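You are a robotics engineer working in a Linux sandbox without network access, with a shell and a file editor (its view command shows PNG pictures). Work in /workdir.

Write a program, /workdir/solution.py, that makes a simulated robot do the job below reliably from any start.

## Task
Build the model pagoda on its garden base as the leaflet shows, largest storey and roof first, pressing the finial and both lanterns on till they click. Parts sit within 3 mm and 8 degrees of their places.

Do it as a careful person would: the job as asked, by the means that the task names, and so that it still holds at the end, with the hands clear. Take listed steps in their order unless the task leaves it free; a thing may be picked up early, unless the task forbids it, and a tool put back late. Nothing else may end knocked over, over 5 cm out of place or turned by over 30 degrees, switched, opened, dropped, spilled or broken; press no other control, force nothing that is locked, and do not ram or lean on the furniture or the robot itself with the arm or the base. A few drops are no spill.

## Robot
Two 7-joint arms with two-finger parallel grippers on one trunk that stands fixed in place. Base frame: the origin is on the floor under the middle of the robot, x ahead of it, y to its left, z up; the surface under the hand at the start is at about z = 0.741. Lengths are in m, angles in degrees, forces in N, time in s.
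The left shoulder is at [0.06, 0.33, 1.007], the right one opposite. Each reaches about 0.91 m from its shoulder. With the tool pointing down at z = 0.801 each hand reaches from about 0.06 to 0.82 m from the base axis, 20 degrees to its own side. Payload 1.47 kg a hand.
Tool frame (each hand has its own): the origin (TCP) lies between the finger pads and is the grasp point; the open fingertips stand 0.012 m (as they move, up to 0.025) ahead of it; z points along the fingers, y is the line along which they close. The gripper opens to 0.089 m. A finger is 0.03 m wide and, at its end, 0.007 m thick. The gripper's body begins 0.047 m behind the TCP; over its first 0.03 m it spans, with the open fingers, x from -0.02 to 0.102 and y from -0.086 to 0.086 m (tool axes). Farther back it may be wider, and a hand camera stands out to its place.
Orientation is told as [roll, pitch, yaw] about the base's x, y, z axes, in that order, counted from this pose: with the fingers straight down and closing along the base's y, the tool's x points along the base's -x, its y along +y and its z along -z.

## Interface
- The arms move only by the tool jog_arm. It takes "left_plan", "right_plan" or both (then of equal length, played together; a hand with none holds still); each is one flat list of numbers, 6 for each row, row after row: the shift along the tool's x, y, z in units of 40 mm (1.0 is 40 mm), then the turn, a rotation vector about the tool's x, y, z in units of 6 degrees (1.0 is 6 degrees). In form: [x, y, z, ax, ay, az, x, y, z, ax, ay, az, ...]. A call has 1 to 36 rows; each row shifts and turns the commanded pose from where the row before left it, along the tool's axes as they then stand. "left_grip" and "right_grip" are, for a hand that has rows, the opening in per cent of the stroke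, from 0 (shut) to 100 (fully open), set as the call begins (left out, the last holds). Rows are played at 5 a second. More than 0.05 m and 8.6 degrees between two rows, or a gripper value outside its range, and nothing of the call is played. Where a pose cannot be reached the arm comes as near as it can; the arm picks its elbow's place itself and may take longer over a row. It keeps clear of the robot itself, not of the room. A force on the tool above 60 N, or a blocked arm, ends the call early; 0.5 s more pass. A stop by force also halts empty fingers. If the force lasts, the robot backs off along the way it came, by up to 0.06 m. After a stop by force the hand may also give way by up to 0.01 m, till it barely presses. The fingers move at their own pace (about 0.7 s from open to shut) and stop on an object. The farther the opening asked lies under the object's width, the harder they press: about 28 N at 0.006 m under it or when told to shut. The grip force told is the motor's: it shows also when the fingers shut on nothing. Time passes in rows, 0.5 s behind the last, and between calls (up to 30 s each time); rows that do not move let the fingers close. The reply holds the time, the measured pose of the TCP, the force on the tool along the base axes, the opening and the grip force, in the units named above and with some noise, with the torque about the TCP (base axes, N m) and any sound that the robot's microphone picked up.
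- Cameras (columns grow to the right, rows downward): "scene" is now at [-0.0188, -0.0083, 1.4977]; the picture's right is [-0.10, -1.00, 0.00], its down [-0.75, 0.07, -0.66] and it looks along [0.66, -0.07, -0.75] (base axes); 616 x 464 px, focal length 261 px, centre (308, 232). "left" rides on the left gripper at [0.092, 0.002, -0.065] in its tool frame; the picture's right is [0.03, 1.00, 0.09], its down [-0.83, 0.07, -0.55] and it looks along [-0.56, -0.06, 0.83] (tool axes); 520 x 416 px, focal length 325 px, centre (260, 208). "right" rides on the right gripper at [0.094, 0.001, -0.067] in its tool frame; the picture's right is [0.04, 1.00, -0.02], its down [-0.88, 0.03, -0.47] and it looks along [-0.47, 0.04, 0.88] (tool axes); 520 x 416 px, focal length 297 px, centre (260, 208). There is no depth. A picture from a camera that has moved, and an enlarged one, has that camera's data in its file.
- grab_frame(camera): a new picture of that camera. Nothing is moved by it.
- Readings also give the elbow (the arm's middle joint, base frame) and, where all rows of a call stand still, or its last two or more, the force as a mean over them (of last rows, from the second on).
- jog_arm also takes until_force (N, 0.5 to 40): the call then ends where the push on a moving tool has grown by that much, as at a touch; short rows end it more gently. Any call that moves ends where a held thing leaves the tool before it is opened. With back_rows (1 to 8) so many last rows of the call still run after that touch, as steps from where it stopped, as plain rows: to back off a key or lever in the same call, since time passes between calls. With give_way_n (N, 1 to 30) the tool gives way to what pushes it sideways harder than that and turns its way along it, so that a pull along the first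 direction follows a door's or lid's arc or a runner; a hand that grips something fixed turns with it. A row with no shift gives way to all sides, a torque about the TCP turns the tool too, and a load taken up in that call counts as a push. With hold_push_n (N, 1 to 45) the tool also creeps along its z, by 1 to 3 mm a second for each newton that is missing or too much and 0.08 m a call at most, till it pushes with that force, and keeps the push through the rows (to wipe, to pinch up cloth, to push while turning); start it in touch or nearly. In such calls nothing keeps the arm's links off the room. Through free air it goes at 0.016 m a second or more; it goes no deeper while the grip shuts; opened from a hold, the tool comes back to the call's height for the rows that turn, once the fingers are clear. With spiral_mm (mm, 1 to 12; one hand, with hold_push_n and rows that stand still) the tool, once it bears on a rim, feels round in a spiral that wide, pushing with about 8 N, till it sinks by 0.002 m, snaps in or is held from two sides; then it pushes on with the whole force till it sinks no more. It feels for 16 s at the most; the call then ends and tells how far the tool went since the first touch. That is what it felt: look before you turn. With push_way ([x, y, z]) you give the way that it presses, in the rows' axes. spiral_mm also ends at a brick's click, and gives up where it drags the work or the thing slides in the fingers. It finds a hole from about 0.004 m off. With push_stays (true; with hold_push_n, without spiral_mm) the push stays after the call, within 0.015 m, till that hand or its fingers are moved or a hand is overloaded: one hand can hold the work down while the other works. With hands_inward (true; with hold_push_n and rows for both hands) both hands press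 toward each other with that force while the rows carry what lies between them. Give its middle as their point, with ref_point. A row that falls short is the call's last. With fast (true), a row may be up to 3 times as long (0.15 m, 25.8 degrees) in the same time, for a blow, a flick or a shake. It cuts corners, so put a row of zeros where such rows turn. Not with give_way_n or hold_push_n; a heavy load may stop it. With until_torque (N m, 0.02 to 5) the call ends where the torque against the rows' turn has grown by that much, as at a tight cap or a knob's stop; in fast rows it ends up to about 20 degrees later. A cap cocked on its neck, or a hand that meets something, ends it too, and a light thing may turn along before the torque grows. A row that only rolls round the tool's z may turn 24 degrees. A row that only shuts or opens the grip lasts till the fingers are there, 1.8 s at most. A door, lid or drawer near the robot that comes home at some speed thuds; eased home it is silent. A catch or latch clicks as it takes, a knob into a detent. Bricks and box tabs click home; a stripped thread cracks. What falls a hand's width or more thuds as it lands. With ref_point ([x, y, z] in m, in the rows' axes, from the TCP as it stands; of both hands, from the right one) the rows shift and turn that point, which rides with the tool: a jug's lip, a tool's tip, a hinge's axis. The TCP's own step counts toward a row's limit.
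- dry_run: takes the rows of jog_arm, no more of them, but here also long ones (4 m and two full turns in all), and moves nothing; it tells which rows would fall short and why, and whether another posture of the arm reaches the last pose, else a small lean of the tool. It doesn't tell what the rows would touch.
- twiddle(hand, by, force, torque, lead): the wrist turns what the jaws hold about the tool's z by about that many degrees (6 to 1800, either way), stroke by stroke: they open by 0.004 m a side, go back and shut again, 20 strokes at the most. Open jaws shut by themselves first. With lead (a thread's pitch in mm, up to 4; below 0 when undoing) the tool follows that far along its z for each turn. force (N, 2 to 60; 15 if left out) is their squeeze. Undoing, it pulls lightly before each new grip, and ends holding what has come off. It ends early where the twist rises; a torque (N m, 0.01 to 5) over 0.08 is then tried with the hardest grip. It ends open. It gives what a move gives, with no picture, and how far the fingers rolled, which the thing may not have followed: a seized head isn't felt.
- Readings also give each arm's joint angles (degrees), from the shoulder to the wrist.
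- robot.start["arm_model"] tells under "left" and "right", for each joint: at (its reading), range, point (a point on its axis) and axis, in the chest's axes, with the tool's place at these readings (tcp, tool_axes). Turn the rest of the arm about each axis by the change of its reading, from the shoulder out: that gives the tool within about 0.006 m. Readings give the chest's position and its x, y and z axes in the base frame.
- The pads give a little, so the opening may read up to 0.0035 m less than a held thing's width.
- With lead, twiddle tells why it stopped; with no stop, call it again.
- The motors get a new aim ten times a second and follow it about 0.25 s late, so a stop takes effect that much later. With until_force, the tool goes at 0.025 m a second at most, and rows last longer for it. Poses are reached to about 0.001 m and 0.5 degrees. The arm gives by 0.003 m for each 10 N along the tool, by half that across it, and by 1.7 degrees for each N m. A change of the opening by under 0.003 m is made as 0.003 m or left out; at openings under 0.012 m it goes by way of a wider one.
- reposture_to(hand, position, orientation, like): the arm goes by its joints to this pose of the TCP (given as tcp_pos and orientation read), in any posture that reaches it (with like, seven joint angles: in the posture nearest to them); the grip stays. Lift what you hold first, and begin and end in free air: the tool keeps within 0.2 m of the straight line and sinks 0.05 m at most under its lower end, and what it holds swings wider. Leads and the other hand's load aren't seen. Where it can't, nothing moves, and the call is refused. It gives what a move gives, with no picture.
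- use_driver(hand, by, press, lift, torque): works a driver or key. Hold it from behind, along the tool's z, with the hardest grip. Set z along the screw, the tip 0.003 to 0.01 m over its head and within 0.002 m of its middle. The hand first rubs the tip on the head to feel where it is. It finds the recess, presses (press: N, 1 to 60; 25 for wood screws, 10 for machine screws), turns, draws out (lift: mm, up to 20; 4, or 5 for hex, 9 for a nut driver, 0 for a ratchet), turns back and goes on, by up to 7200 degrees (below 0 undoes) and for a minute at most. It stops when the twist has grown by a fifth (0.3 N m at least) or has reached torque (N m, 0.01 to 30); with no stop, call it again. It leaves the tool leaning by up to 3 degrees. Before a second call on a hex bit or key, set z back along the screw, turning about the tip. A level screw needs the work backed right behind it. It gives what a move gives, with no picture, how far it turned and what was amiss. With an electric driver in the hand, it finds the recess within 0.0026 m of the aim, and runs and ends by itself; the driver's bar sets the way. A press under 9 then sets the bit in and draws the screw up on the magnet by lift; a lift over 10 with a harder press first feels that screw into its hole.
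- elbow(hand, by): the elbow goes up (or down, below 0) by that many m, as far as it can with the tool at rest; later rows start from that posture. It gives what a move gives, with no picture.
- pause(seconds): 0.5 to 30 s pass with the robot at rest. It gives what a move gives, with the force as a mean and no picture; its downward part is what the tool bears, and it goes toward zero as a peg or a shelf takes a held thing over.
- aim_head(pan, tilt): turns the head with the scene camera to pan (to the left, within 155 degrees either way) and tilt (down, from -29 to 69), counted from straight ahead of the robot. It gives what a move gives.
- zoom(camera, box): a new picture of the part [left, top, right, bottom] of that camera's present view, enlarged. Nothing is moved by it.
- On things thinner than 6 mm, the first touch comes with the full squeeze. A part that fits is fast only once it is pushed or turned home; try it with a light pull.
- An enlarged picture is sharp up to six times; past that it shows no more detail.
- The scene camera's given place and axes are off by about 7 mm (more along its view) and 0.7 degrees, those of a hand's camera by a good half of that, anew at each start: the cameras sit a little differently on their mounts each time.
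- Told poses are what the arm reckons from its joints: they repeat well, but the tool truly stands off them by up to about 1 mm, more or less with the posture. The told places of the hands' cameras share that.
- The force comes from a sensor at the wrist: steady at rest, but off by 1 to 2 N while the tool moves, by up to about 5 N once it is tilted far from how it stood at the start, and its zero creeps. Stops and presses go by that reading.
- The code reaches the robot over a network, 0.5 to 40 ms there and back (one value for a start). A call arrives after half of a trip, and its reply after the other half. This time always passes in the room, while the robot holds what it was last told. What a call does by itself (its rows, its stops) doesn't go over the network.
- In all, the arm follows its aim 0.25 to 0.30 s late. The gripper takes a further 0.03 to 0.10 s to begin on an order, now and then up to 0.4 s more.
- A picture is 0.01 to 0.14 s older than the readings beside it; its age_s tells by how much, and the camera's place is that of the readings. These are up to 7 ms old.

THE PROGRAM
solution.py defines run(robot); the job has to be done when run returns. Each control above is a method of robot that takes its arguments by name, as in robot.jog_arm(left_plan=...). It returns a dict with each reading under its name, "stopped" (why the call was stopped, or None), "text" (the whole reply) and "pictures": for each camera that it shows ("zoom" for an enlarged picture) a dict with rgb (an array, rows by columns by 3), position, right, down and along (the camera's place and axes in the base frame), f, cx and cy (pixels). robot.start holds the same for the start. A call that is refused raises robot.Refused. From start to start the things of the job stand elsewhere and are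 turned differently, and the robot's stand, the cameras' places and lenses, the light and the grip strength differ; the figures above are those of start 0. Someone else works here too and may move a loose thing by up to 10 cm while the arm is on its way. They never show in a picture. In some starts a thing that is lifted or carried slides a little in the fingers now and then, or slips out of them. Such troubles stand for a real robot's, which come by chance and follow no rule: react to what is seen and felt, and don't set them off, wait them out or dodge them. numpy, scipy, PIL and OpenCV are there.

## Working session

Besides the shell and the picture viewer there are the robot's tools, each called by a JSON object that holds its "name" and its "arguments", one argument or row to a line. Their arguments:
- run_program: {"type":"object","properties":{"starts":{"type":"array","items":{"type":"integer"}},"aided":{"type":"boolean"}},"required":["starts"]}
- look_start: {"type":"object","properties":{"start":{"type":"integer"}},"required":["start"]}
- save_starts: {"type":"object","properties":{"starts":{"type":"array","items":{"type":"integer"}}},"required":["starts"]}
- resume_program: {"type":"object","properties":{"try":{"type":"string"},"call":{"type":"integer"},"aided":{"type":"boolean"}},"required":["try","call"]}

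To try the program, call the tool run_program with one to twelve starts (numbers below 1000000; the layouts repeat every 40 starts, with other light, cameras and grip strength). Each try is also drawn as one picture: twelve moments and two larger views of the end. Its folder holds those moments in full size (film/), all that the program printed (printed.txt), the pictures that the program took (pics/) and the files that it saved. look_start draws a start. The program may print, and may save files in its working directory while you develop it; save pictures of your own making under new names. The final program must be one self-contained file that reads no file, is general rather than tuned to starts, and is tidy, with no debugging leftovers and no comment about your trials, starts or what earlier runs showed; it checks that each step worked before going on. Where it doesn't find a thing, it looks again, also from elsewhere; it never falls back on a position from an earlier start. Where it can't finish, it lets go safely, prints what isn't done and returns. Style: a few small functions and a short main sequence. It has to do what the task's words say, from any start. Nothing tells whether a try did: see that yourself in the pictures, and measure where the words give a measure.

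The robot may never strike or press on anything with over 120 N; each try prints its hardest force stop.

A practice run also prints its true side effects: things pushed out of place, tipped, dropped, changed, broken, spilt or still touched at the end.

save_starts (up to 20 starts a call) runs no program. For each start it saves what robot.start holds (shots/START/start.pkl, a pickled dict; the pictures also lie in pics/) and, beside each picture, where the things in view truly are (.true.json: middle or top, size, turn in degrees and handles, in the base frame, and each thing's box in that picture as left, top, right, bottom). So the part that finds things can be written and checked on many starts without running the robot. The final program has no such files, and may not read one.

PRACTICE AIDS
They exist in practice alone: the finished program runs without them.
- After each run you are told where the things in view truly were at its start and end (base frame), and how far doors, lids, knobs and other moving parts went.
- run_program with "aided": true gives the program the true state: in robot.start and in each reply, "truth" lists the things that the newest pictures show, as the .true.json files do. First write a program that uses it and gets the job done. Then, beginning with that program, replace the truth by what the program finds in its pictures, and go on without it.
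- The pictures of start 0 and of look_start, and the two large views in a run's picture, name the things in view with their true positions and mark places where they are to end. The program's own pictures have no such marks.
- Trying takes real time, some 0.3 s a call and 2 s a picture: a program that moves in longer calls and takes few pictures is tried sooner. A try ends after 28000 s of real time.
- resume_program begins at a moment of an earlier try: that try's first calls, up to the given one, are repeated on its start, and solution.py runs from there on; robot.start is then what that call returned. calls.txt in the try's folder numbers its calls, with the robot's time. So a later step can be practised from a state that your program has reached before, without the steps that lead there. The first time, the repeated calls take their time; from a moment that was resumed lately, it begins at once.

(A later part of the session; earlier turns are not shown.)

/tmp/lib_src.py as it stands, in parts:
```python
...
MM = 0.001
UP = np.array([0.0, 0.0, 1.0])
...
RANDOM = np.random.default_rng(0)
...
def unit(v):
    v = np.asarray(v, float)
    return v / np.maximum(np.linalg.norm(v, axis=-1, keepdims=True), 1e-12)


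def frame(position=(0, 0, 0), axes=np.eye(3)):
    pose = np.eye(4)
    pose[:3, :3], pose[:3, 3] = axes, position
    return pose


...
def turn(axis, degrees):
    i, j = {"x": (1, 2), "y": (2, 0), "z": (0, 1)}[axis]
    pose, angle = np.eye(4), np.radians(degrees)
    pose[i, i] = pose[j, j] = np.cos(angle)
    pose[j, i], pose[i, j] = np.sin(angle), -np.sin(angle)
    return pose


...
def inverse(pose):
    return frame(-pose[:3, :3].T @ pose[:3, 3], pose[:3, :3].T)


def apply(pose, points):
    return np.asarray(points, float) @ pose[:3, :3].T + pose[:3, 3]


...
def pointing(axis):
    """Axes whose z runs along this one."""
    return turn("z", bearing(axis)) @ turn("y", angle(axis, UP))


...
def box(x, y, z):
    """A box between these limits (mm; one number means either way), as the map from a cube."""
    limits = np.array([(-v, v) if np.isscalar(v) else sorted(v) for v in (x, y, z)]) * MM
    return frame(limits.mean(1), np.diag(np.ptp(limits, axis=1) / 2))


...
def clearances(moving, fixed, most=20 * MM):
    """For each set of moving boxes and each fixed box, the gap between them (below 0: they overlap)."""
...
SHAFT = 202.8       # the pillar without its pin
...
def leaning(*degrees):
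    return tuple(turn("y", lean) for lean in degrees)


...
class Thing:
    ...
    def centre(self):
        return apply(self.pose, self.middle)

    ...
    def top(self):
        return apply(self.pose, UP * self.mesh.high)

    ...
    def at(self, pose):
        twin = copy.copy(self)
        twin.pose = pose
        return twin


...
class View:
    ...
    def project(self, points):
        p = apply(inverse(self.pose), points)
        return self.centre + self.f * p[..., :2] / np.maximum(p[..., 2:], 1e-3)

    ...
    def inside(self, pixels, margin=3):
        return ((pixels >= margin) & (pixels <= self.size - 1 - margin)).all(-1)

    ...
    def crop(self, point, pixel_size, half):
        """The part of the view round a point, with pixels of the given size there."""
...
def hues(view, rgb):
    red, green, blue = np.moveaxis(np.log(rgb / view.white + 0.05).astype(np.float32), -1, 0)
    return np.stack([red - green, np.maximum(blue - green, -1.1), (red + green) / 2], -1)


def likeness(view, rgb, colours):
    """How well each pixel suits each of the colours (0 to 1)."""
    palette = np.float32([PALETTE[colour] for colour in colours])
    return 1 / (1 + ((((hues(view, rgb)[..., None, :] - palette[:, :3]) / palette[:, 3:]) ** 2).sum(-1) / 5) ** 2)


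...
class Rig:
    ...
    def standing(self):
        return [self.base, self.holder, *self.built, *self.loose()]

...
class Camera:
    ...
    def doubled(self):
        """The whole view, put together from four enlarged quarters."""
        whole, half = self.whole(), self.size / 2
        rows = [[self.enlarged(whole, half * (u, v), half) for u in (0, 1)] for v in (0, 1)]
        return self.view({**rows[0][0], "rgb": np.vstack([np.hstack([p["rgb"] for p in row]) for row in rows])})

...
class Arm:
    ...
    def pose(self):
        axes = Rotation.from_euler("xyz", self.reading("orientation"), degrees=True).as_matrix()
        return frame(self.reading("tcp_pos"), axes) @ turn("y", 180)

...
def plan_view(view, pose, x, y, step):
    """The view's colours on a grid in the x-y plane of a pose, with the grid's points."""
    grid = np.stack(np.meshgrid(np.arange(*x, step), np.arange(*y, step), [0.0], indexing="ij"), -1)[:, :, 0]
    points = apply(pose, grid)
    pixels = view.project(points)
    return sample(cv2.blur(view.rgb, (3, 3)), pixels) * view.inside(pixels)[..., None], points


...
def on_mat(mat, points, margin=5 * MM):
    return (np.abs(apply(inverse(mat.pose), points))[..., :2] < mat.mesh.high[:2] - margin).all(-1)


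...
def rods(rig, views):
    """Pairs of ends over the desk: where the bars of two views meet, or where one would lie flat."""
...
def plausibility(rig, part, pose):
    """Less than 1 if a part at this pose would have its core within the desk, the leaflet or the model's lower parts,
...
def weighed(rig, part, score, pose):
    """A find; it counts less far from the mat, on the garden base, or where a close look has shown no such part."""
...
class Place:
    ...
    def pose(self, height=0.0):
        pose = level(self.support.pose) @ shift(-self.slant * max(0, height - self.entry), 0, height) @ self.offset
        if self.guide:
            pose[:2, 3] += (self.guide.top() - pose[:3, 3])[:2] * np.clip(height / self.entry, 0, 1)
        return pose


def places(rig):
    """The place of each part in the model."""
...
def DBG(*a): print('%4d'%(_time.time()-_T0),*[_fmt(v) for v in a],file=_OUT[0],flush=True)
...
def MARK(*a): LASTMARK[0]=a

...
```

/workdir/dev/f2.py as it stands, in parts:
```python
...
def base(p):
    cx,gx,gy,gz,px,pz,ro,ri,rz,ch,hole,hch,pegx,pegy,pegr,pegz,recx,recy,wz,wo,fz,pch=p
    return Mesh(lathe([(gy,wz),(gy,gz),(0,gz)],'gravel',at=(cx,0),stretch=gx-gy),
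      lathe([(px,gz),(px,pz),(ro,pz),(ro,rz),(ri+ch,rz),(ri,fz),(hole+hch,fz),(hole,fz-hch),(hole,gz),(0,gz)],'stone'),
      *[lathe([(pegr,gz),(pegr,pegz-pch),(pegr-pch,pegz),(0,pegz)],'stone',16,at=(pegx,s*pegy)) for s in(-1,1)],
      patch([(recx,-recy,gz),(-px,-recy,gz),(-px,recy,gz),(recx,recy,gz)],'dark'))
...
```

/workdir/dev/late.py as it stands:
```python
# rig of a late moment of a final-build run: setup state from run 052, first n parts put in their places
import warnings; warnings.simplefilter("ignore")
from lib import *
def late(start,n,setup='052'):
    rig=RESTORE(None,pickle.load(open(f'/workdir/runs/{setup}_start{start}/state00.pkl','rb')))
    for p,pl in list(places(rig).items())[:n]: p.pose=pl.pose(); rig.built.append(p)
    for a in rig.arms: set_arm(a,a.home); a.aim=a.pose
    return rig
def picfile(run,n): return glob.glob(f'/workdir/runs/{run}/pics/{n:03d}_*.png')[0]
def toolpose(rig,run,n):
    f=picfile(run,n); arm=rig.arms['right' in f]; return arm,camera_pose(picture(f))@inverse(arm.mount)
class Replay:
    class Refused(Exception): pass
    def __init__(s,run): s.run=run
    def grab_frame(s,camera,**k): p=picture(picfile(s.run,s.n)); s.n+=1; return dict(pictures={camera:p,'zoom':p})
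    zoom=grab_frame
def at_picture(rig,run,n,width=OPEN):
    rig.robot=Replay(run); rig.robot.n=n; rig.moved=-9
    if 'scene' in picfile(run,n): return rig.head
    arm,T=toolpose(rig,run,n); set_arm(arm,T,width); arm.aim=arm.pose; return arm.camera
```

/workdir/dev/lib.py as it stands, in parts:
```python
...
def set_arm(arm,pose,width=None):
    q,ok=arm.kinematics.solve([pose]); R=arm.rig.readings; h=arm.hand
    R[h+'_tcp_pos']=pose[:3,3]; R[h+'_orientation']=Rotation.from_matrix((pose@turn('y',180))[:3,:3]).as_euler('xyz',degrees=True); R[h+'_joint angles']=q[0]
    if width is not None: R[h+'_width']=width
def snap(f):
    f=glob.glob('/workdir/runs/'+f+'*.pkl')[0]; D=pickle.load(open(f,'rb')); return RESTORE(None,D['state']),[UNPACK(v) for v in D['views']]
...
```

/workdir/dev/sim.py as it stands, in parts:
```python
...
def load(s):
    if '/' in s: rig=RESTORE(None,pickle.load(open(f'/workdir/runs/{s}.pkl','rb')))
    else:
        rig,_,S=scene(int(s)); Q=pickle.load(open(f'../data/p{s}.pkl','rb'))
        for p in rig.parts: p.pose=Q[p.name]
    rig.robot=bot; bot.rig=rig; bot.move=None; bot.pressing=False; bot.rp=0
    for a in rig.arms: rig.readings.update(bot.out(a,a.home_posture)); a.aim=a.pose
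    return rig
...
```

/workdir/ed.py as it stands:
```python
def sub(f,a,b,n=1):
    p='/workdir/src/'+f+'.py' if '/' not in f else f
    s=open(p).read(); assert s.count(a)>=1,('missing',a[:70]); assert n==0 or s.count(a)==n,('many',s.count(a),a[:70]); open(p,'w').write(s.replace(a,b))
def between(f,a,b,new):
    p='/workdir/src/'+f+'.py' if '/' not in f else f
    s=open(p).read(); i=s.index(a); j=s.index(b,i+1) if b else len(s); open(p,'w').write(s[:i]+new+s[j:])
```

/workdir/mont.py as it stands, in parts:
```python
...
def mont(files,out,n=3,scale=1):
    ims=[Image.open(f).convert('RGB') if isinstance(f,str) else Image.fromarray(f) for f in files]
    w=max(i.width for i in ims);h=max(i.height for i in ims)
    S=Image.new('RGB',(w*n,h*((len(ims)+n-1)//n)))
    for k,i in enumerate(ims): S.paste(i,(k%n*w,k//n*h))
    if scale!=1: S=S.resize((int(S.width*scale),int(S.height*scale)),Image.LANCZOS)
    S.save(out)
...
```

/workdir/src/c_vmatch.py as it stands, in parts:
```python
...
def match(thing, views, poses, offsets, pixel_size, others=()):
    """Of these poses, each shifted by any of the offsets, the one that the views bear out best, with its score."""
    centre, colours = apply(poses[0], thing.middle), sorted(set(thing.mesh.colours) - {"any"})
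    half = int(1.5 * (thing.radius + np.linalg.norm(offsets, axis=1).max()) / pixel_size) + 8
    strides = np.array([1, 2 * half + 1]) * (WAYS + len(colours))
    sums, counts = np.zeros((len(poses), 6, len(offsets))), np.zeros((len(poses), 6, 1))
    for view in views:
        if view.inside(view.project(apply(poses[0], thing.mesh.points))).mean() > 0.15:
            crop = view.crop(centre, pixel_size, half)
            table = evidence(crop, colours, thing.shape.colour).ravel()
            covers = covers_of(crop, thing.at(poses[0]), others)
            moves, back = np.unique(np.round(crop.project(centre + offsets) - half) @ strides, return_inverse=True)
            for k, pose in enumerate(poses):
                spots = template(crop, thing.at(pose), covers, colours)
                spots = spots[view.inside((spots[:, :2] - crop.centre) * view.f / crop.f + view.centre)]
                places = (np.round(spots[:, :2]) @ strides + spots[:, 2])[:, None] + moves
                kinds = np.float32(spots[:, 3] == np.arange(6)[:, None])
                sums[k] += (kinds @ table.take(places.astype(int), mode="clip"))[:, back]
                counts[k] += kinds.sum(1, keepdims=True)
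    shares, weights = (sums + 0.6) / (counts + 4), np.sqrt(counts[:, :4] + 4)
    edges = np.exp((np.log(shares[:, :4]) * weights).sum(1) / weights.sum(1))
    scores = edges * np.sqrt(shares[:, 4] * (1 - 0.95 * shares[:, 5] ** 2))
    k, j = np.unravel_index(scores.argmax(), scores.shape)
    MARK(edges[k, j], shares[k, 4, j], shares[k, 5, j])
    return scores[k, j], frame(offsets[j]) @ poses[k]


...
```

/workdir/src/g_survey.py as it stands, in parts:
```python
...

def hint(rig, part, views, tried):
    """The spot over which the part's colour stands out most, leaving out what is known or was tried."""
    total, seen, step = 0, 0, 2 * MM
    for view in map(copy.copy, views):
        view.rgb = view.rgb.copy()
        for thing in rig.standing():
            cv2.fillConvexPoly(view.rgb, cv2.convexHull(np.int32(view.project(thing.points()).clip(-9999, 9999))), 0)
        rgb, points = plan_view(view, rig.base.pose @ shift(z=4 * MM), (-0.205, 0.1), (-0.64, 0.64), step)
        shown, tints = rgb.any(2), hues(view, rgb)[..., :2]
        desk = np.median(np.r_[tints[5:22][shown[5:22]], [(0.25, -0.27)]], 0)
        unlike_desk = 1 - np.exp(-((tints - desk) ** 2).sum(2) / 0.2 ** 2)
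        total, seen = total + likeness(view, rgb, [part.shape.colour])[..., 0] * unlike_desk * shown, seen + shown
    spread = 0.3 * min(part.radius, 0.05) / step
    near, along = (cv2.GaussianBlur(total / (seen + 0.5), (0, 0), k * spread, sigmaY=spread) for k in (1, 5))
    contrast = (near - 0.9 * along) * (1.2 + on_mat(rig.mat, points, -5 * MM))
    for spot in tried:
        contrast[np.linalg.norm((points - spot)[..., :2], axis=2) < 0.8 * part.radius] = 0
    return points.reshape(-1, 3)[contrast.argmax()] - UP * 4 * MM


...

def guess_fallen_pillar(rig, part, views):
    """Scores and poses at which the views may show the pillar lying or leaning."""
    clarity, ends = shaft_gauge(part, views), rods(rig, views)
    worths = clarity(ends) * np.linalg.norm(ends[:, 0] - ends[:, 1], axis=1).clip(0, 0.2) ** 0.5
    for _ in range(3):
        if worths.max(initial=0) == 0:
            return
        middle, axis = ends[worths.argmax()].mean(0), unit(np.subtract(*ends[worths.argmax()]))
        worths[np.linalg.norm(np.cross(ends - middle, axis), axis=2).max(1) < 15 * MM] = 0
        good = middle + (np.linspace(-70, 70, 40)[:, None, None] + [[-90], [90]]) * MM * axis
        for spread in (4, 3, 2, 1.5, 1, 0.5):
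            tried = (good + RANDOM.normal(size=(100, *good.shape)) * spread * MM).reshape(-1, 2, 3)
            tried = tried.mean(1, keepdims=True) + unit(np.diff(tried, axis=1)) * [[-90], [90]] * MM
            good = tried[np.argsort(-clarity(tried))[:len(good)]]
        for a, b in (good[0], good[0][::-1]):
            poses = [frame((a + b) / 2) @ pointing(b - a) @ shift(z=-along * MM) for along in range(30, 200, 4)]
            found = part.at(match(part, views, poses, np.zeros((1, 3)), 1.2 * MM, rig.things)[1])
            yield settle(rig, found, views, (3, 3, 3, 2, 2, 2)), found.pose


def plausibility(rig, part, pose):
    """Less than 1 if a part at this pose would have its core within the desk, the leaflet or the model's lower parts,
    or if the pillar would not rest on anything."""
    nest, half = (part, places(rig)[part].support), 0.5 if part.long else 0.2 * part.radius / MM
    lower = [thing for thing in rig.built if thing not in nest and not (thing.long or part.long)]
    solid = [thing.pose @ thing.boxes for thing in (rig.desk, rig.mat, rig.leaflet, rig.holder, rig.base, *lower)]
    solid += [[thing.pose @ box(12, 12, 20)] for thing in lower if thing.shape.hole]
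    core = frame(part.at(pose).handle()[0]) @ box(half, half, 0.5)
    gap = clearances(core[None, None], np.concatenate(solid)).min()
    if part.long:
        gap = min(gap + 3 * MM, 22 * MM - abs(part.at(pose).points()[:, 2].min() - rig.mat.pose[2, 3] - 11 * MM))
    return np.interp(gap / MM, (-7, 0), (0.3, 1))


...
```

```bash
cd /workdir && ls runs | tr '\n' ' '; echo; grep -E "^.{5}inspect pillar.* t[1-9][0-9]+\." runs/*/dbg.txt | cut -c1-140; grep -l "pillar" dev/t*.py | tr '\n' ' '; grep -h "fallen\|lying_pillar\|wooden_bars\|rods(" dev/t*.py | cut -c1-200 | head; ls data; df -h . | tail -1
```

```text
003_start1 004_start10 006_start10 007_start10 008_start10 009_start10 010_start10 011_start10 012_start10 012_start7 013_start10 013_start18 013_start2 013_start23 013_start29 013_start3 013_start31 013_start36 013_start38 013_start9 014_start2 014_start38 015_start10 015_start3 016_start10 017_start3 018_start10 019_start10 019_start3 019_start38 019_start9 020_start9 021_start9 022_start10 022_start3 022_start31 022_start38 023_start10 024_start10 024_start3 024_start38 025_start10 025_start3 025_start38 026_start10 026_start3 027_start10 027_start3 028_start10 029_start0 029_start1 029_start11 029_start12 029_start13 029_start2 029_start4 029_start5 029_start6 029_start8 030_start1 031_start0 031_start11 031_start18 031_start6 031_start8 031_start9 032_start5 033_start14 033_start15 033_start16 033_start17 033_start19 033_start20 033_start21 033_start22 033_start24 033_start25 033_start26 033_start27 034_start15 035_start15 035_start17 036_start14 036_start16 036_start20 036_start25 036_start26 036_start27 036_start28 036_start30 036_start32 036_start33 036_start34 036_start35 037_start20 037_start22 037_start33 037_start34 037_start35 037_start37 038_start0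 038_start10 038_start11 038_start13 038_start3 038_start36 038_start37 038_start39 038_start6 038_start7 038_start8 038_start9 039_start0 039_start1 039_start12 039_start18 039_start2 039_start23 039_start29 039_start31 039_start33 039_start38 039_start4 039_start5 040_start2 041_start2 042_start2 043_start2 044_start18 044_start23 044_start7 045_start42 045_start47 045_start55 045_start57 045_start58 045_start59 045_start61 045_start62 045_start63 045_start64 045_start71 045_start74 046_start103 046_start114 046_start43 046_start46 046_start48 046_start49 046_start50 046_start51 046_start53 046_start54 046_start87 047_start138 047_start86 047_start88 047_start94 049_start51 050_start140 050_start141 050_start142 050_start143 050_start144 050_start145 050_start146 050_start147 050_start148 050_start149 050_start150 050_start151 051_start152 051_start153 051_start154 051_start155 051_start156 051_start157 051_start158 051_start159 051_start160 051_start161 051_start162 051_start163 052_start156 052_start158 052_start161 052_start162 
runs/036_start33/dbg.txt:7658 inspect pillar 0.445 <737.0 131.2 737.8 y-90.4 t85.9>
runs/036_start33/dbg.txt:7685 inspect pillar 0.377 <738.6 130.7 742.8 y-90.2 t86.5>
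runs/036_start33/dbg.txt:7694 inspect pillar 0.454 <733.8 129.3 746.1 y-89.9 t86.6>
runs/036_start33/dbg.txt:7704 inspect pillar 0.460 <732.5 129.8 750.6 y-89.5 t88.2>
runs/036_start34/dbg.txt:2075 inspect pillar 0.237 <775.0 -250.8 746.5 y-88.6 t89.3>
runs/036_start34/dbg.txt:2116 inspect pillar 0.336 <774.3 -284.6 762.3 y92.4 t93.4>
runs/036_start34/dbg.txt:2150 inspect pillar 0.282 <776.7 -281.2 757.9 y93.0 t92.7>
runs/036_start34/dbg.txt:2186 inspect pillar 0.306 <776.5 -281.0 758.8 y93.0 t92.9>
runs/036_start34/dbg.txt:2220 inspect pillar 0.279 <775.2 -281.1 759.7 y93.2 t92.9>
runs/036_start34/dbg.txt:2253 inspect pillar 0.282 <775.1 -281.0 757.4 y93.2 t92.5>
runs/036_start34/dbg.txt:2285 inspect pillar 0.302 <775.9 -281.2 758.7 y93.1 t92.9>
runs/037_start22/dbg.txt: 377 inspect pillar 0.211 <699.2 234.7 754.6 y95.2 t94.8>
runs/045_start42/dbg.txt:2096 inspect pillar 0.503 <716.9 -101.0 755.2 y52.2 t90.1>
runs/045_start55/dbg.txt:2200 inspect pillar 0.549 <618.4 -383.1 757.2 y132.8 t89.9>
runs/045_start63/dbg.txt:1865 inspect pillar 0.497 <782.5 -217.3 763.3 y-71.8 t90.0>
runs/045_start63/dbg.txt:1894 inspect pillar 0.498 <782.8 -216.8 762.8 y108.3 t89.9>
runs/045_start63/dbg.txt:1926 inspect pillar 0.490 <782.4 -217.5 763.5 y-71.8 t90.1>
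runs/045_start63/dbg.txt:1957 inspect pillar 0.511 <782.8 -218.1 763.3 y108.3 t90.0>
runs/045_start63/dbg.txt:1985 inspect pillar 0.498 <783.1 -218.1 763.2 y108.4 t89.9>
runs/045_start63/dbg.txt:2012 inspect pillar 0.538 <783.5 -220.7 763.6 y-71.8 t90.1>
runs/047_start88/dbg.txt:2169 inspect pillar 0.308 <724.4 -473.1 723.9 y176.2 t83.5>
runs/047_start88/dbg.txt:2190 inspect pillar 0.296 <725.6 -469.0 724.8 y176.8 t84.5>
runs/047_start88/dbg.txt:2212 inspect pillar 0.265 <724.4 -465.7 722.9 y177.2 t84.1>
runs/047_start88/dbg.txt:2238 inspect pillar 0.325 <725.5 -470.7 738.7 y175.9 t87.8>
runs/047_start88/dbg.txt:2261 inspect pillar 0.281 <724.8 -472.3 746.2 y175.5 t89.8>
runs/049_start51/dbg.txt:1664 inspect pillar 0.289 <578.2 137.5 746.1 y-84.7 t89.9>
runs/049_start51/dbg.txt:1832 inspect pillar 0.178 <577.1 154.4 729.0 y-88.4 t45.8>
runs/049_start51/dbg.txt:2004 inspect pillar 0.275 <553.6 123.9 827.6 y115.4 t106.4>
runs/049_start51/dbg.txt:2595 inspect pillar 0.306 <545.0 160.8 814.8 y113.3 t100.9>
runs/049_start51/dbg.txt:3144 inspect pillar 0.217 <662.7 -7.3 747.6 y95.0 t90.1>
runs/049_start51/dbg.txt:4266 inspect pillar 0.246 <580.4 144.9 752.3 y79.6 t92.2>
dev/t8.py         v=V[int(i)]; wooden_bars(v); m,L=LASTMARK[0]; im=v.rgb.copy(); im[m>0]=(255,0,255)
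p10.pkl
p18.pkl
p2.pkl
p23.pkl
p29.pkl
p3.pkl
p31.pkl
p36.pkl
p38.pkl
p7.pkl
p9.pkl
s10.pkl
s18.pkl
s2.pkl
s23.pkl
s29.pkl
s3.pkl
s31.pkl
s36.pkl
s38.pkl
s7.pkl
s9.pkl
sh2.pkl
sh38.pkl
/dev/vda        252G   24G   58G  29% /
```

```bash
cd /workdir && cat dev/t8.py; for r in 036_start33 036_start34 037_start22 045_start42 045_start55 045_start63 047_start88 046_start51; do echo "== $r"; ls runs/$r | grep -E "survey.*pkl|inspect_pillar.*pkl|endtruth|state_end" | sed 's/_finial//;s/.pkl//;s/_pillar//' | tr '\n' ' '; echo; python3 - <<EOF
import pickle,os
f='runs/$r/endtruth.pkl'
if os.path.exists(f):
    for t in pickle.load(open(f,'rb')):
        if 'pillar' in t['name']: print(t)
EOF
done
```

```text
from lib import *
from lib import _fmt
import lib
ims=[]
for s in sys.argv[1:]:
    r,ss=s.split('/'); V=[]
    for k in ss.split(','): rig,W=snap(r+'/'+k); V+=W
    part=rig.parts[13]; old=part.pose; part.pose=None
    t=time.time(); search_pillar(rig,part,V,True)
    print(s,'old',None if old is None else _fmt(old),'new',None if part.pose is None else _fmt(part.pose),'%.0fs'%(time.time()-t))
    if part.pose is not None:
        P=part; V=sorted(V,key=lambda v:-share_in_view(rig,P,v))[:2]
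        for v in V: ims.append(draw(v.crop(P.centre(),0.7*MM,220),[P],1,rig.things,count=400))
mont(ims,'../pics/m.png',4,1)
== 036_start33
endtruth s001_survey s073_inspect s078_inspect s083_inspect s088_inspect s093_inspect s098_inspect s103_inspect s108_inspect s113_inspect s118_inspect s123_inspect s128_inspect s133_inspect s138_inspect s140_inspect s150_inspect s155_inspect s160_inspect s165_inspect s170_inspect s175_inspect s180_inspect s187_inspect s189_inspect s198_inspect s203_inspect s208_inspect s213_inspect s218_inspect s224_survey s225_inspect s230_inspect s231_inspect s232_inspect state_end 
{'name': 'heart pillar', 'centre': [0.734, 0.005, 0.753], 'size': [0.009, 0.009, 0.256], 'yaw': 1.0, 'tilt': 90, 'foot_top_z': [0.747, 0.76]}
== 036_start34
endtruth s001_survey s085_inspect s091_inspect s092_survey s093_inspect s094_survey s095_inspect s100_inspect s105_inspect s110_inspect s115_inspect s120_inspect state_end 
{'name': 'heart pillar', 'centre': [0.775, -0.414, 0.764], 'size': [0.01, 0.01, 0.268], 'yaw': 177.0, 'tilt': 99, 'foot_top_z': [0.737, 0.791]}
== 037_start22
endtruth s001_survey s002_inspect s003_survey s004_survey s005_survey s006_inspect state_end 
{'name': 'heart pillar', 'centre': [0.61, -0.528, 0.763], 'size': [0.01, 0.01, 0.273], 'yaw': 163.0, 'tilt': 83, 'foot_top_z': [0.739, 0.786]}
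== 045_start42
endtruth s001_survey s074_inspect s076_survey s077_inspect state_end 
== 045_start55
endtruth s001_survey s074_survey s085_inspect s087_survey s088_inspect s097_inspect state_end 
== 045_start63
endtruth s001_survey s072_inspect s074_survey s075_inspect s080_inspect s085_inspect s090_inspect s095_inspect s100_inspect state_end 
{'name': 'heart pillar', 'centre': [0.761, -0.154, 0.762], 'size': [0.01, 0.01, 0.262], 'yaw': 18.0, 'tilt': 90, 'foot_top_z': [0.755, 0.769]}
== 047_start88
endtruth s001_survey s073_inspect s075_survey s076_survey s077_survey s078_survey s079_inspect s084_inspect s089_inspect s094_inspect s099_inspect state_end 
== 046_start51
endtruth s001_survey s073_inspect s075_survey s076_survey s077_survey s078_survey s079_survey s080_survey s081_survey s082_survey s083_survey s084_survey s085_survey s086_survey s087_survey s088_survey s089_survey s090_survey s091_survey s092_survey state_end 
```

```bash
cd /workdir/dev && cat > pcases.py <<'EOF'
from late import *
NAMES=['036_start33/s224','036_start34/s092,s094','037_start22/s003,s004','045_start42/s076','045_start55/s087','045_start63/s074','047_start88/s075,s076','046_start51/s075,s076','162','158']
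def case(k):
    s=NAMES[k]; V=[]
    if '/' in s:
        r,ss=s.split('/')
        for k in ss.split(','): rig,W=snap(r+'/'+k); V+=W
    else:
        rig=late(int(s),13)
        for n in {'162':(1103,1111,1120,1127,1135,1144,1152,1159),'158':(975,984,992,999,1008,1017,1024)}[s]:
            for a in rig.arms: set_arm(a,a.home)
            V.append(at_picture(rig,'051_start'+s,n).doubled())
    for a in rig.arms: set_arm(a,a.home); a.aim=a.pose
    return rig,V
if __name__=='__main__':
    ims=[]
    for k,(x,y) in enumerate([(.734,.005),(.775,-.414),(.61,-.528),(.6,-.02),(.7,-.3),(.76,-.15),(.6,-.47),(.58,0),(.786,0),(.698,.03)]):
        rig,V=case(k); c=np.array([x,y,rig.mat.pose[2,3]])
        V=sorted(V,key=lambda v:np.linalg.norm(v.project(c)-v.centre))[:2]
        ims+=[v.crop(c,.85*MM,190).rgb for v in V]
    mont(ims,'../pics/m.png',4,1)
EOF
python3 pcases.py
```

```text
(no output)
```

View /workdir/pics/m.png

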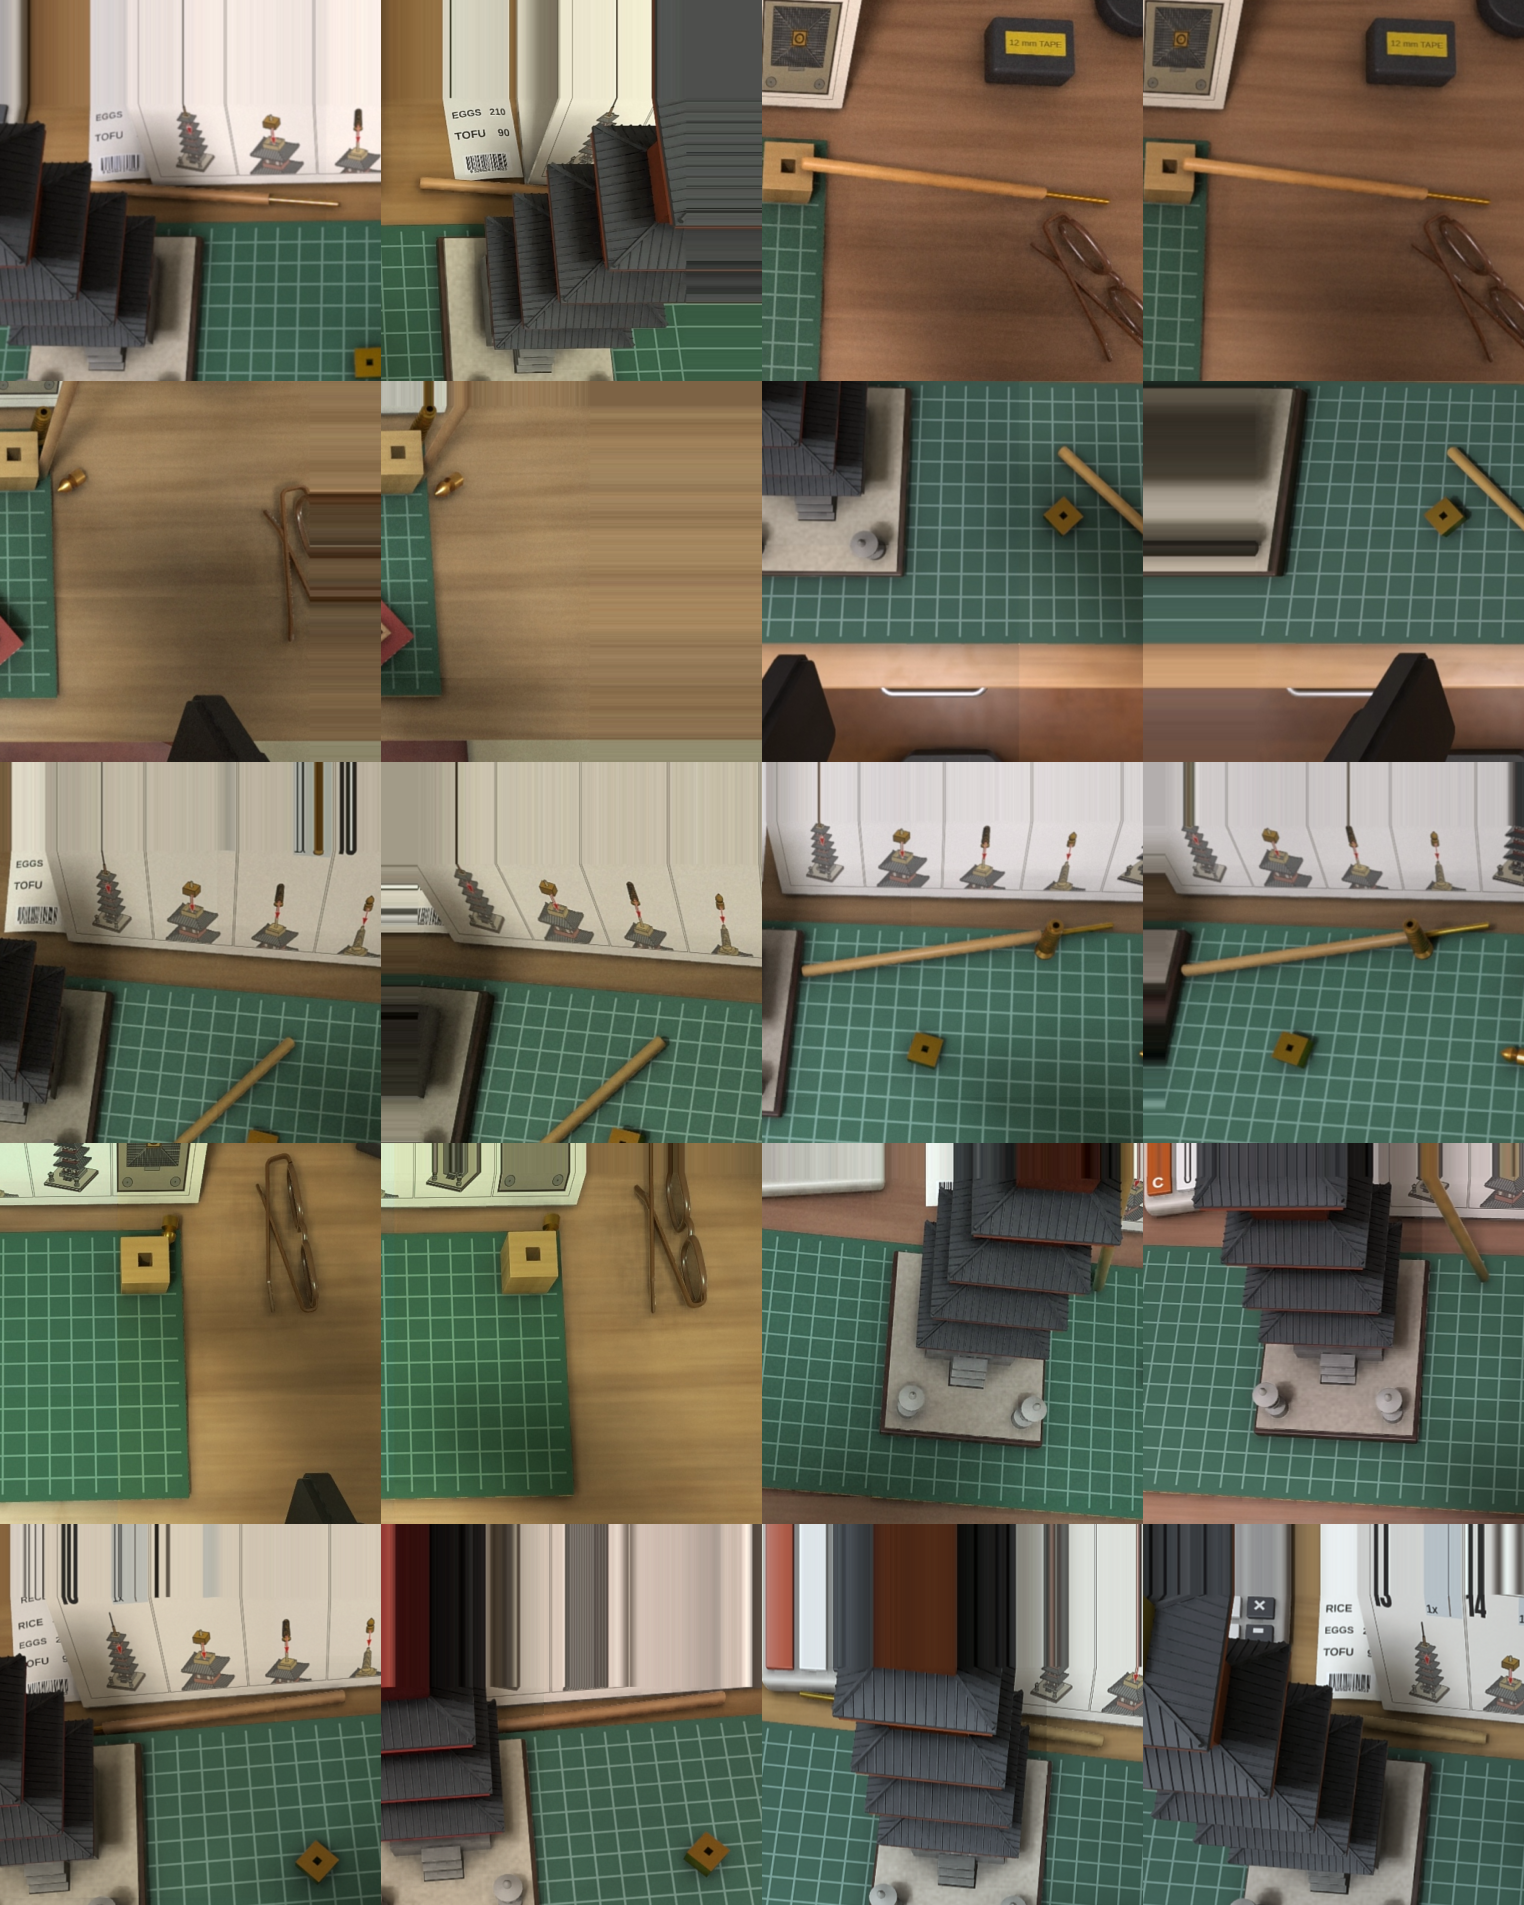

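```bash
cd /workdir && cp -r src bak/src_16a && cat > /tmp/e4.py <<'EOF'
from ed import *
sub('g_survey','''def hint(rig, part, views, tried):''','''def blanked(rig, view, part):
    """The view with all known things but this part blacked out."""
    view = copy.copy(view)
    view.rgb = view.rgb.copy()
    for thing in rig.standing():
        if thing is not part:
            cv2.fillConvexPoly(view.rgb, cv2.convexHull(np.int32(view.project(thing.points()).clip(-9999, 9999))), 0)
    return view


def hint(rig, part, views, tried):''')
sub('g_survey','''    for view in map(copy.copy, views):
        view.rgb = view.rgb.copy()
        for thing in rig.standing():
            cv2.fillConvexPoly(view.rgb, cv2.convexHull(np.int32(view.project(thing.points()).clip(-9999, 9999))), 0)
        rgb, points = plan_view(view, rig.base.pose''','''    for view in views:
        rgb, points = plan_view(blanked(rig, view, part), rig.base.pose''')
between('g_survey','def guess_fallen_pillar(','def plausibility(','''def streak_gauge(rig, part, views):
    """A function that tells, for pairs of foot and tip, how clearly the views show the pillar between them: as a streak
    of wood and a thinner one of brass, which differ in hue from both their flanks or are lighter than these."""
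    shares = np.linspace(0.015, 0.985, 24)
    thick = shares * part.mesh.high[2] < SHAFT * part.mm
    offsets = np.where(thick, np.c_[[-2, 2, -5.8, 5.8]], np.c_[[-1, 1, -3.8, 3.8]])[:, None, :, None] * part.mm
    tables = [np.dstack([hues(view, rgb), likeness(view, rgb, ["gold", "wood"]), blanked(rig, view, part).rgb.any(2)])
              for view in views for rgb in [cv2.GaussianBlur(view.rgb, (0, 0), 1.2)]]

    def clarity(ends):
        points, total, count = ends[:, :1] + np.diff(ends, axis=1) * shares[:, None], 0.05, 0.3
        for view, table in zip(views, tables):
            pixels = view.project(points + offsets * unit(np.cross(np.diff(ends, axis=1), points - view.pose[:3, 3])))
            u, v = np.moveaxis(np.round(pixels).clip(0, view.size - 1).astype(int), -1, 0)
            inner, outer = np.split(table[v, u], 2)
            steps = (np.maximum((inner - outer)[..., :3], (-9, -9, 0)) ** 2).sum(-1).min(0)
            suits = np.where(thick, inner[..., 4].min(0), inner[..., 3].max(0))
            shown = view.inside(pixels).all(0) * outer[..., 5].min(0)
            total, count = total + shown * np.sqrt(suits) * steps / (steps + 0.12 ** 2), count + shown
        return (total / count).mean(1)

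    return clarity


def best_streak(part, clarity, ends):
    """The score and the pose of the clearest streak that runs either way along the line through these ends."""
    reach = np.c_[[-0.5, 0.5]] * part.mesh.high[2]
    good = ends.mean(0) + (np.linspace(-0.14, 0.14, 30)[:, None, None] + reach) * unit(ends[1] - ends[0])
    good = np.r_[good, good[:, ::-1]]
    for spread in (4, 3, 2, 2, 1.5, 1, 0.7, 0.4):
        tried = (good + RANDOM.normal(size=(2500 // len(good), *good.shape)) * spread * MM).reshape(-1, 2, 3)
        tried = np.r_[good, tried.mean(1, keepdims=True) + unit(np.diff(tried, axis=1)) * reach]
        good = tried[np.argsort(-clarity(tried))[:25]]
    foot, tip = good[np.linalg.norm(good - good[0], axis=2).max(1) < 10 * MM].mean(0)
    return clarity(good[:1])[0], frame(foot) @ pointing(tip - foot)


def guess_fallen_pillar(rig, part, views):
    """Scores and poses at which the views may show the pillar lying or leaning."""
    clarity, ends = streak_gauge(rig, part, views), rods(rig, views)
    worths = clarity(ends) * np.linalg.norm(ends[:, 0] - ends[:, 1], axis=1).clip(0, 0.2) ** 0.5
    for _ in range(4):
        if worths.max(initial=0) > 0:
            a, b = ends[worths.argmax()]
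            worths[np.linalg.norm(np.cross(ends - a, unit(b - a)), axis=2).max(1) < 12 * MM] = 0
            yield best_streak(part, clarity, np.array([a, b]))


''')
EOF
PYTHONPATH=. python3 /tmp/e4.py; cd dev; cat > u10.py <<'EOF'
from pcases import *
for k in map(int,sys.argv[1:]):
    rig,V=case(k); P=rig.parts[13]; B=inverse(rig.base.pose); old=P.pose; P.pose=None
    def say(s,p): DBG('   ',s,'foot',np.round(apply(B,p[:3,3])*1000,1),'tip',np.round(apply(B,P.at(p).top())*1000,1),plausibility(rig,P,p))
    DBG(NAMES[k],len(V),len(rods(rig,V)))
    if old is not None: say('old',old)
    for s,p in guess_fallen_pillar(rig,P,V): say(s,p)
EOF
(python3 u10.py 0 1 3 4 8 > /tmp/a.txt 2>&1 & python3 u10.py 9 5 6 7 2 > /tmp/b.txt 2>&1; wait); cat /tmp/a.txt /tmp/b.txt
```

```text
   0 036_start33/s224 4 257
   0     old foot [114.40 72.10 -6.80] tip [82.00 -178.50 9.70] 0.972
   1     0.764 foot [122.80 -20.50 -36.00] tip [20.10 -181.70 130.10] 0.300
   2     0.774 foot [117.80 70.20 -12.00] tip [79.50 -178.30 18.50] 0.472
   3     0.790 foot [114.10 74.60 -5.30] tip [93.60 -177.80 -6.80] 0.997
   3     0.729 foot [130.90 43.90 -35.70] tip [31.30 -142.50 103.80] 0.300
   4 036_start34/s092,s094 8 735
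   4     old foot [52.20 -406.60 10.00] tip [36.30 -675.50 -2.50] 0.637
   6     0.844 foot [39.90 -413.20 32.30] tip [41.50 -679.00 -12.70] 0.636
   8     0.844 foot [36.10 -421.00 38.60] tip [44.30 -684.20 -19.20] 0.300
   9     0.738 foot [55.80 -419.60 -1.10] tip [-58.00 -538.40 212.60] 1.000
  11     0.680 foot [61.50 -382.40 -8.60] tip [-48.90 -516.00 197.90] 1.000
  11 045_start42/s076 4 501
  11     old foot [9.10 -204.00 4.90] tip [-178.80 -398.80 5.10] 1.000
  12     0.850 foot [7.10 -204.80 7.60] tip [-179.60 -400.60 3.20] 1.000
  13     0.850 foot [7.20 -204.70 7.30] tip [-179.50 -400.50 3.60] 1.000
  14     0.850 foot [7.10 -204.80 7.50] tip [-179.60 -400.50 3.20] 1.000
  15     0.850 foot [7.20 -204.80 7.40] tip [-179.60 -400.50 3.30] 1.000
  15 045_start55/s087 4 638
  15     old foot [33.80 -219.20 4.80] tip [-166.30 -48.50 4.80] 1.000
  16     0.838 foot [33.40 -218.90 7.30] tip [-166.80 -48.20 4.00] 1.000
  17     0.838 foot [33.60 -218.80 6.80] tip [-166.90 -48.40 4.30] 1.000
  18     0.838 foot [33.50 -218.90 7.30] tip [-166.70 -48.30 4.00] 1.000
  18     0.610 foot [104.10 66.20 -42.20] tip [-10.20 203.50 151.00] 0.300
  20 162 8 2387
  20     old foot [37.90 -398.40 0.00] tip [37.30 -397.70 270.40] 1.000
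  22     0.708 foot [108.30 -255.00 -14.60] tip [63.20 9.60 18.80] 0.300
  24     0.526 foot [86.80 233.50 -3.10] tip [80.70 -36.80 -2.50] 1.000
  25     0.789 foot [95.20 -241.90 -0.00] tip [79.70 28.10 -2.90] 1.000
  27     0.488 foot [95.10 210.70 -14.20] tip [55.80 -53.50 27.90] 0.300
   1 158 7 329
   1     old foot [36.70 -383.40 -0.00] tip [35.30 -383.00 259.40] 1.000
   3     0.351 foot [13.00 133.10 120.30] tip [32.80 281.60 332.10] 0.300
   4     0.340 foot [-1.70 138.00 130.70] tip [33.20 288.90 338.90] 0.300
   5     0.344 foot [18.90 126.90 110.50] tip [50.40 274.60 321.50] 0.300
   7     0.334 foot [127.80 176.10 170.80] tip [66.40 27.10 -32.60] 0.300
   7 045_start63/s074 4 383
   7     old foot [65.30 -265.10 4.60] tip [11.90 -8.30 4.60] 0.786
   8     0.833 foot [27.80 -66.40 -2.00] tip [79.50 -323.50 1.80] 1.000
   9     0.824 foot [27.10 -68.90 0.70] tip [73.10 -326.90 12.50] 1.000
  10     0.825 foot [27.00 -68.80 0.90] tip [73.60 -326.70 11.50] 1.000
  10     0.823 foot [20.50 -70.80 12.20] tip [76.30 -327.00 7.30] 1.000
  11 047_start88/s075,s076 8 4232
  14     0.456 foot [23.10 -126.90 5.90] tip [-146.80 60.20 83.80] 1.000
  15     0.408 foot [15.10 -124.50 21.20] tip [-131.90 92.80 -12.40] 0.453
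  17     0.377 foot [12.80 -121.60 24.10] tip [-128.30 93.40 -37.70] 0.300
  18     0.512 foot [12.80 -121.20 20.50] tip [-143.20 92.30 17.20] 1.000
  19 046_start51/s075,s076 8 1990
  22     0.673 foot [50.60 -113.40 -1.90] tip [24.50 -26.50 236.30] 1.000
  23     0.671 foot [50.20 -114.20 -2.10] tip [25.80 -24.80 235.30] 1.000
  24     0.673 foot [50.80 -113.30 -2.20] tip [24.60 -26.60 236.00] 1.000
  26     0.673 foot [50.70 -113.20 -1.90] tip [24.40 -26.60 236.30] 1.000
  26 037_start22/s003,s004 8 1013
  29     0.358 foot [81.30 53.90 1.00] tip [96.70 325.00 -19.20] 0.300
  30     0.361 foot [86.60 54.00 -6.50] tip [86.70 326.30 -4.90] 0.965
  32     0.426 foot [-56.20 329.30 206.80] tip [8.70 86.50 102.10] 0.300
  33     0.569 foot [42.00 -696.40 -71.70] tip [-63.20 -545.20 128.80] 0.300
```

```bash
cd /workdir && cat > /tmp/e5.py <<'EOF'
from ed import *
between('g_survey','def wooden_bars(','def weighed(','''def streak_table(rig, view, part):
    """Per pixel: the hues, the likeness to brass and to wood, and whether no known thing is seen there."""
    rgb = cv2.GaussianBlur(view.rgb, (0, 0), 1.2)
    return np.dstack([hues(view, rgb), likeness(view, rgb, ["gold", "wood"]), blanked(rig, view, part).rgb.any(2)])


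def streakiness(probes, wooden):
    """How clearly two probes on a streak of wood or brass stand out from two on its flanks, by hue or by lightness."""
    inner, outer = np.split(probes, 2)
    steps = (np.maximum((inner - outer)[..., :3], np.float32([-9, -9, 0])) ** 2).sum(-1).min(0)
    return np.sqrt(np.where(wooden, inner[..., 4].min(0), inner[..., 3].max(0))) * steps / (steps + 0.12 ** 2)


def wooden_bars(view, table):
    """Rays through both ends of the longest wooden streaks in a view."""
    table, marks = table[::2, ::2], 0
    for degrees, half in itertools.product(range(0, 180, 20), (4.5, 7)):
        steps = np.round(np.outer((-0.35, 0.35, -1, 1), turn("z", degrees)[:2, 0]) * half).astype(int)
        marks = np.maximum(marks, streakiness(np.array([np.roll(table, step, (0, 1)) for step in steps]), True))
    lines = cv2.HoughLinesP(np.uint8(cv2.blur(marks, (3, 3)) * table[..., 5] > 0.3), 1, 0.01, 25, minLineLength=30, maxLineGap=15)
    MARK(marks, lines)
    ends = 2 * np.reshape([] if lines is None else lines, (-1, 2, 2))
    return view.rays(ends[np.argsort(np.linalg.norm(ends[:, 0] - ends[:, 1], axis=1))[-16:]])


def rods(rig, views, tables):
    """Pairs of ends over the desk: where the bars of two views meet, or where one would lie flat."""
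    bars = [(view.pose[:3, 3], rays) for view, table in zip(views, tables) for rays in wooden_bars(view, table)]
    planes = [(rig.mat.pose[:3, 3] + UP * height * MM, UP) for height in (-2, 5, 18)]
    planes += [(eye, np.cross(*rays)) for eye, rays in bars]
    ends = np.reshape([eye + rays * ((spot - eye) @ normal / (rays @ normal + 1e-12))[:, None]
                       for eye, rays in bars for spot, normal in planes], (-1, 2, 3))
    near = (np.abs(ends[..., 2] - rig.mat.pose[2, 3] - 0.13) < 0.14) & on_mat(rig.mat, ends, -0.25)
    return ends[near.all(1) & (np.abs(np.linalg.norm(ends[:, 0] - ends[:, 1], axis=1) - 0.16) < 0.13)]


def steadiness(rig, ends):
    """How likely a rod is to rest with its ends there: it touches the mat or the desk, and mostly lies flat."""
    points = np.linspace(ends[:, 0], ends[:, 1], 5, axis=1)
    low, high = ((points[..., 2] - rig.mat.pose[2, 3] + 7 * MM * ~on_mat(rig.mat, points, margin)).min(1) / MM - 4.8
                 for margin in (5 * MM, -MM))
    slope = np.abs(ends[:, 1, 2] - ends[:, 0, 2])
    return np.interp(low, (-25, -1), (0, 1)) * np.interp(high, (0, 22, 60), (1, 0.85, 0)) * (1 - 0.1 * slope / (slope + 0.02))


def streak_gauge(part, views, tables):
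    """A function that tells, for pairs of foot and tip, how clearly the views show the pillar between them."""
    shares = np.linspace(0.015, 0.985, 24)
    wooden = shares * part.mesh.high[2] < SHAFT * part.mm
    offsets = np.where(wooden, np.c_[[-2, 2, -5.8, 5.8]], np.c_[[-1, 1, -3.8, 3.8]])[:, None, :, None] * part.mm

    def clarity(ends):
        points, total, count = ends[:, :1] + np.diff(ends, axis=1) * shares[:, None], 0.05, 0.3
        for view, table in zip(views, tables):
            pixels = view.project(points + offsets * unit(np.cross(np.diff(ends, axis=1), points - view.pose[:3, 3])))
            u, v = np.moveaxis(np.round(pixels).clip(0, view.size - 1).astype(int), -1, 0)
            shown = view.inside(pixels).all(0) * table[v, u, 5].min(0)
            total, count = total + shown * streakiness(table[v, u], wooden), count + shown
        return (total / count).mean(1)

    return clarity


def best_streak(rig, part, clarity, ends):
    """The score and the ends of the likeliest pillar that lies either way along the line through these ends."""
    reach = np.c_[[-0.5, 0.5]] * part.mesh.high[2]
    good = ends.mean(0) + (np.linspace(-0.14, 0.14, 30)[:, None, None] + reach) * unit(ends[1] - ends[0])
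    good = np.r_[good, good[:, ::-1]]
    for spread in (5, 4, 3, 3, 2, 2, 1.5, 1, 0.7, 0.4):
        tried = (good + RANDOM.normal(size=(2500 // len(good), *good.shape)) * spread * MM).reshape(-1, 2, 3)
        tried = np.r_[good, tried.mean(1, keepdims=True) + unit(np.diff(tried, axis=1)) * reach]
        scores = clarity(tried) * steadiness(rig, tried)
        good = tried[np.argsort(-scores)[:25]]
    return scores.max(), good[0]


def guess_fallen_pillar(rig, part, views):
    """Scores and poses at which the views may show the pillar lying or leaning."""
    tables = [streak_table(rig, view, part) for view in views]
    clarity, ends = streak_gauge(part, views, tables), rods(rig, views, tables)
    worths = clarity(ends) * (0.5 + steadiness(rig, ends)) * np.linalg.norm(ends[:, 0] - ends[:, 1], axis=1).clip(0, 0.2) ** 0.3
    for _ in range(6):
        if worths.max(initial=0) > 0:
            score, (foot, tip) = best_streak(rig, part, clarity, ends[worths.argmax()])
            for a, b in (ends[worths.argmax()], (foot, tip)):
                worths[np.linalg.norm(np.cross(ends - a, unit(b - a)), axis=2).max(1) < 12 * MM] = 0
            yield score, frame(foot) @ pointing(tip - foot)


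def plausibility(rig, part, pose):
    """Less than 1 if a part at this pose would have its core within the desk, the leaflet or the model's lower parts."""
    lower = [thing for thing in rig.built if thing not in (part, places(rig)[part].support) and not thing.long]
    solid = [thing.pose @ thing.boxes for thing in (rig.desk, rig.mat, rig.leaflet, rig.holder, rig.base, *lower)]
    solid += [[thing.pose @ box(12, 12, 20)] for thing in lower if thing.shape.hole]
    core = frame(part.at(pose).centre()) @ box(0.2 * part.radius / MM, 0.2 * part.radius / MM, 0.5)
    return np.interp(clearances(core[None, None], np.concatenate(solid)).min() / MM, (-7, 0), (0.3, 1))


''')
EOF
PYTHONPATH=. python3 /tmp/e5.py; cd dev; (python3 u10.py 0 1 3 4 8 > /tmp/a.txt 2>&1 & python3 u10.py 9 5 6 7 2 > /tmp/b.txt 2>&1; wait); cat /tmp/a.txt /tmp/b.txt
```

```text
Traceback (most recent call last):
  File "/workdir/dev/u10.py", line 5, in <module>
    DBG(NAMES[k],len(V),len(rods(rig,V)))
                            ~~~~^^^^^^^
TypeError: rods() missing 1 required positional argument: 'tables'
Traceback (most recent call last):
  File "/workdir/dev/u10.py", line 5, in <module>
    DBG(NAMES[k],len(V),len(rods(rig,V)))
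                            ~~~~^^^^^^^
TypeError: rods() missing 1 required positional argument: 'tables'
```

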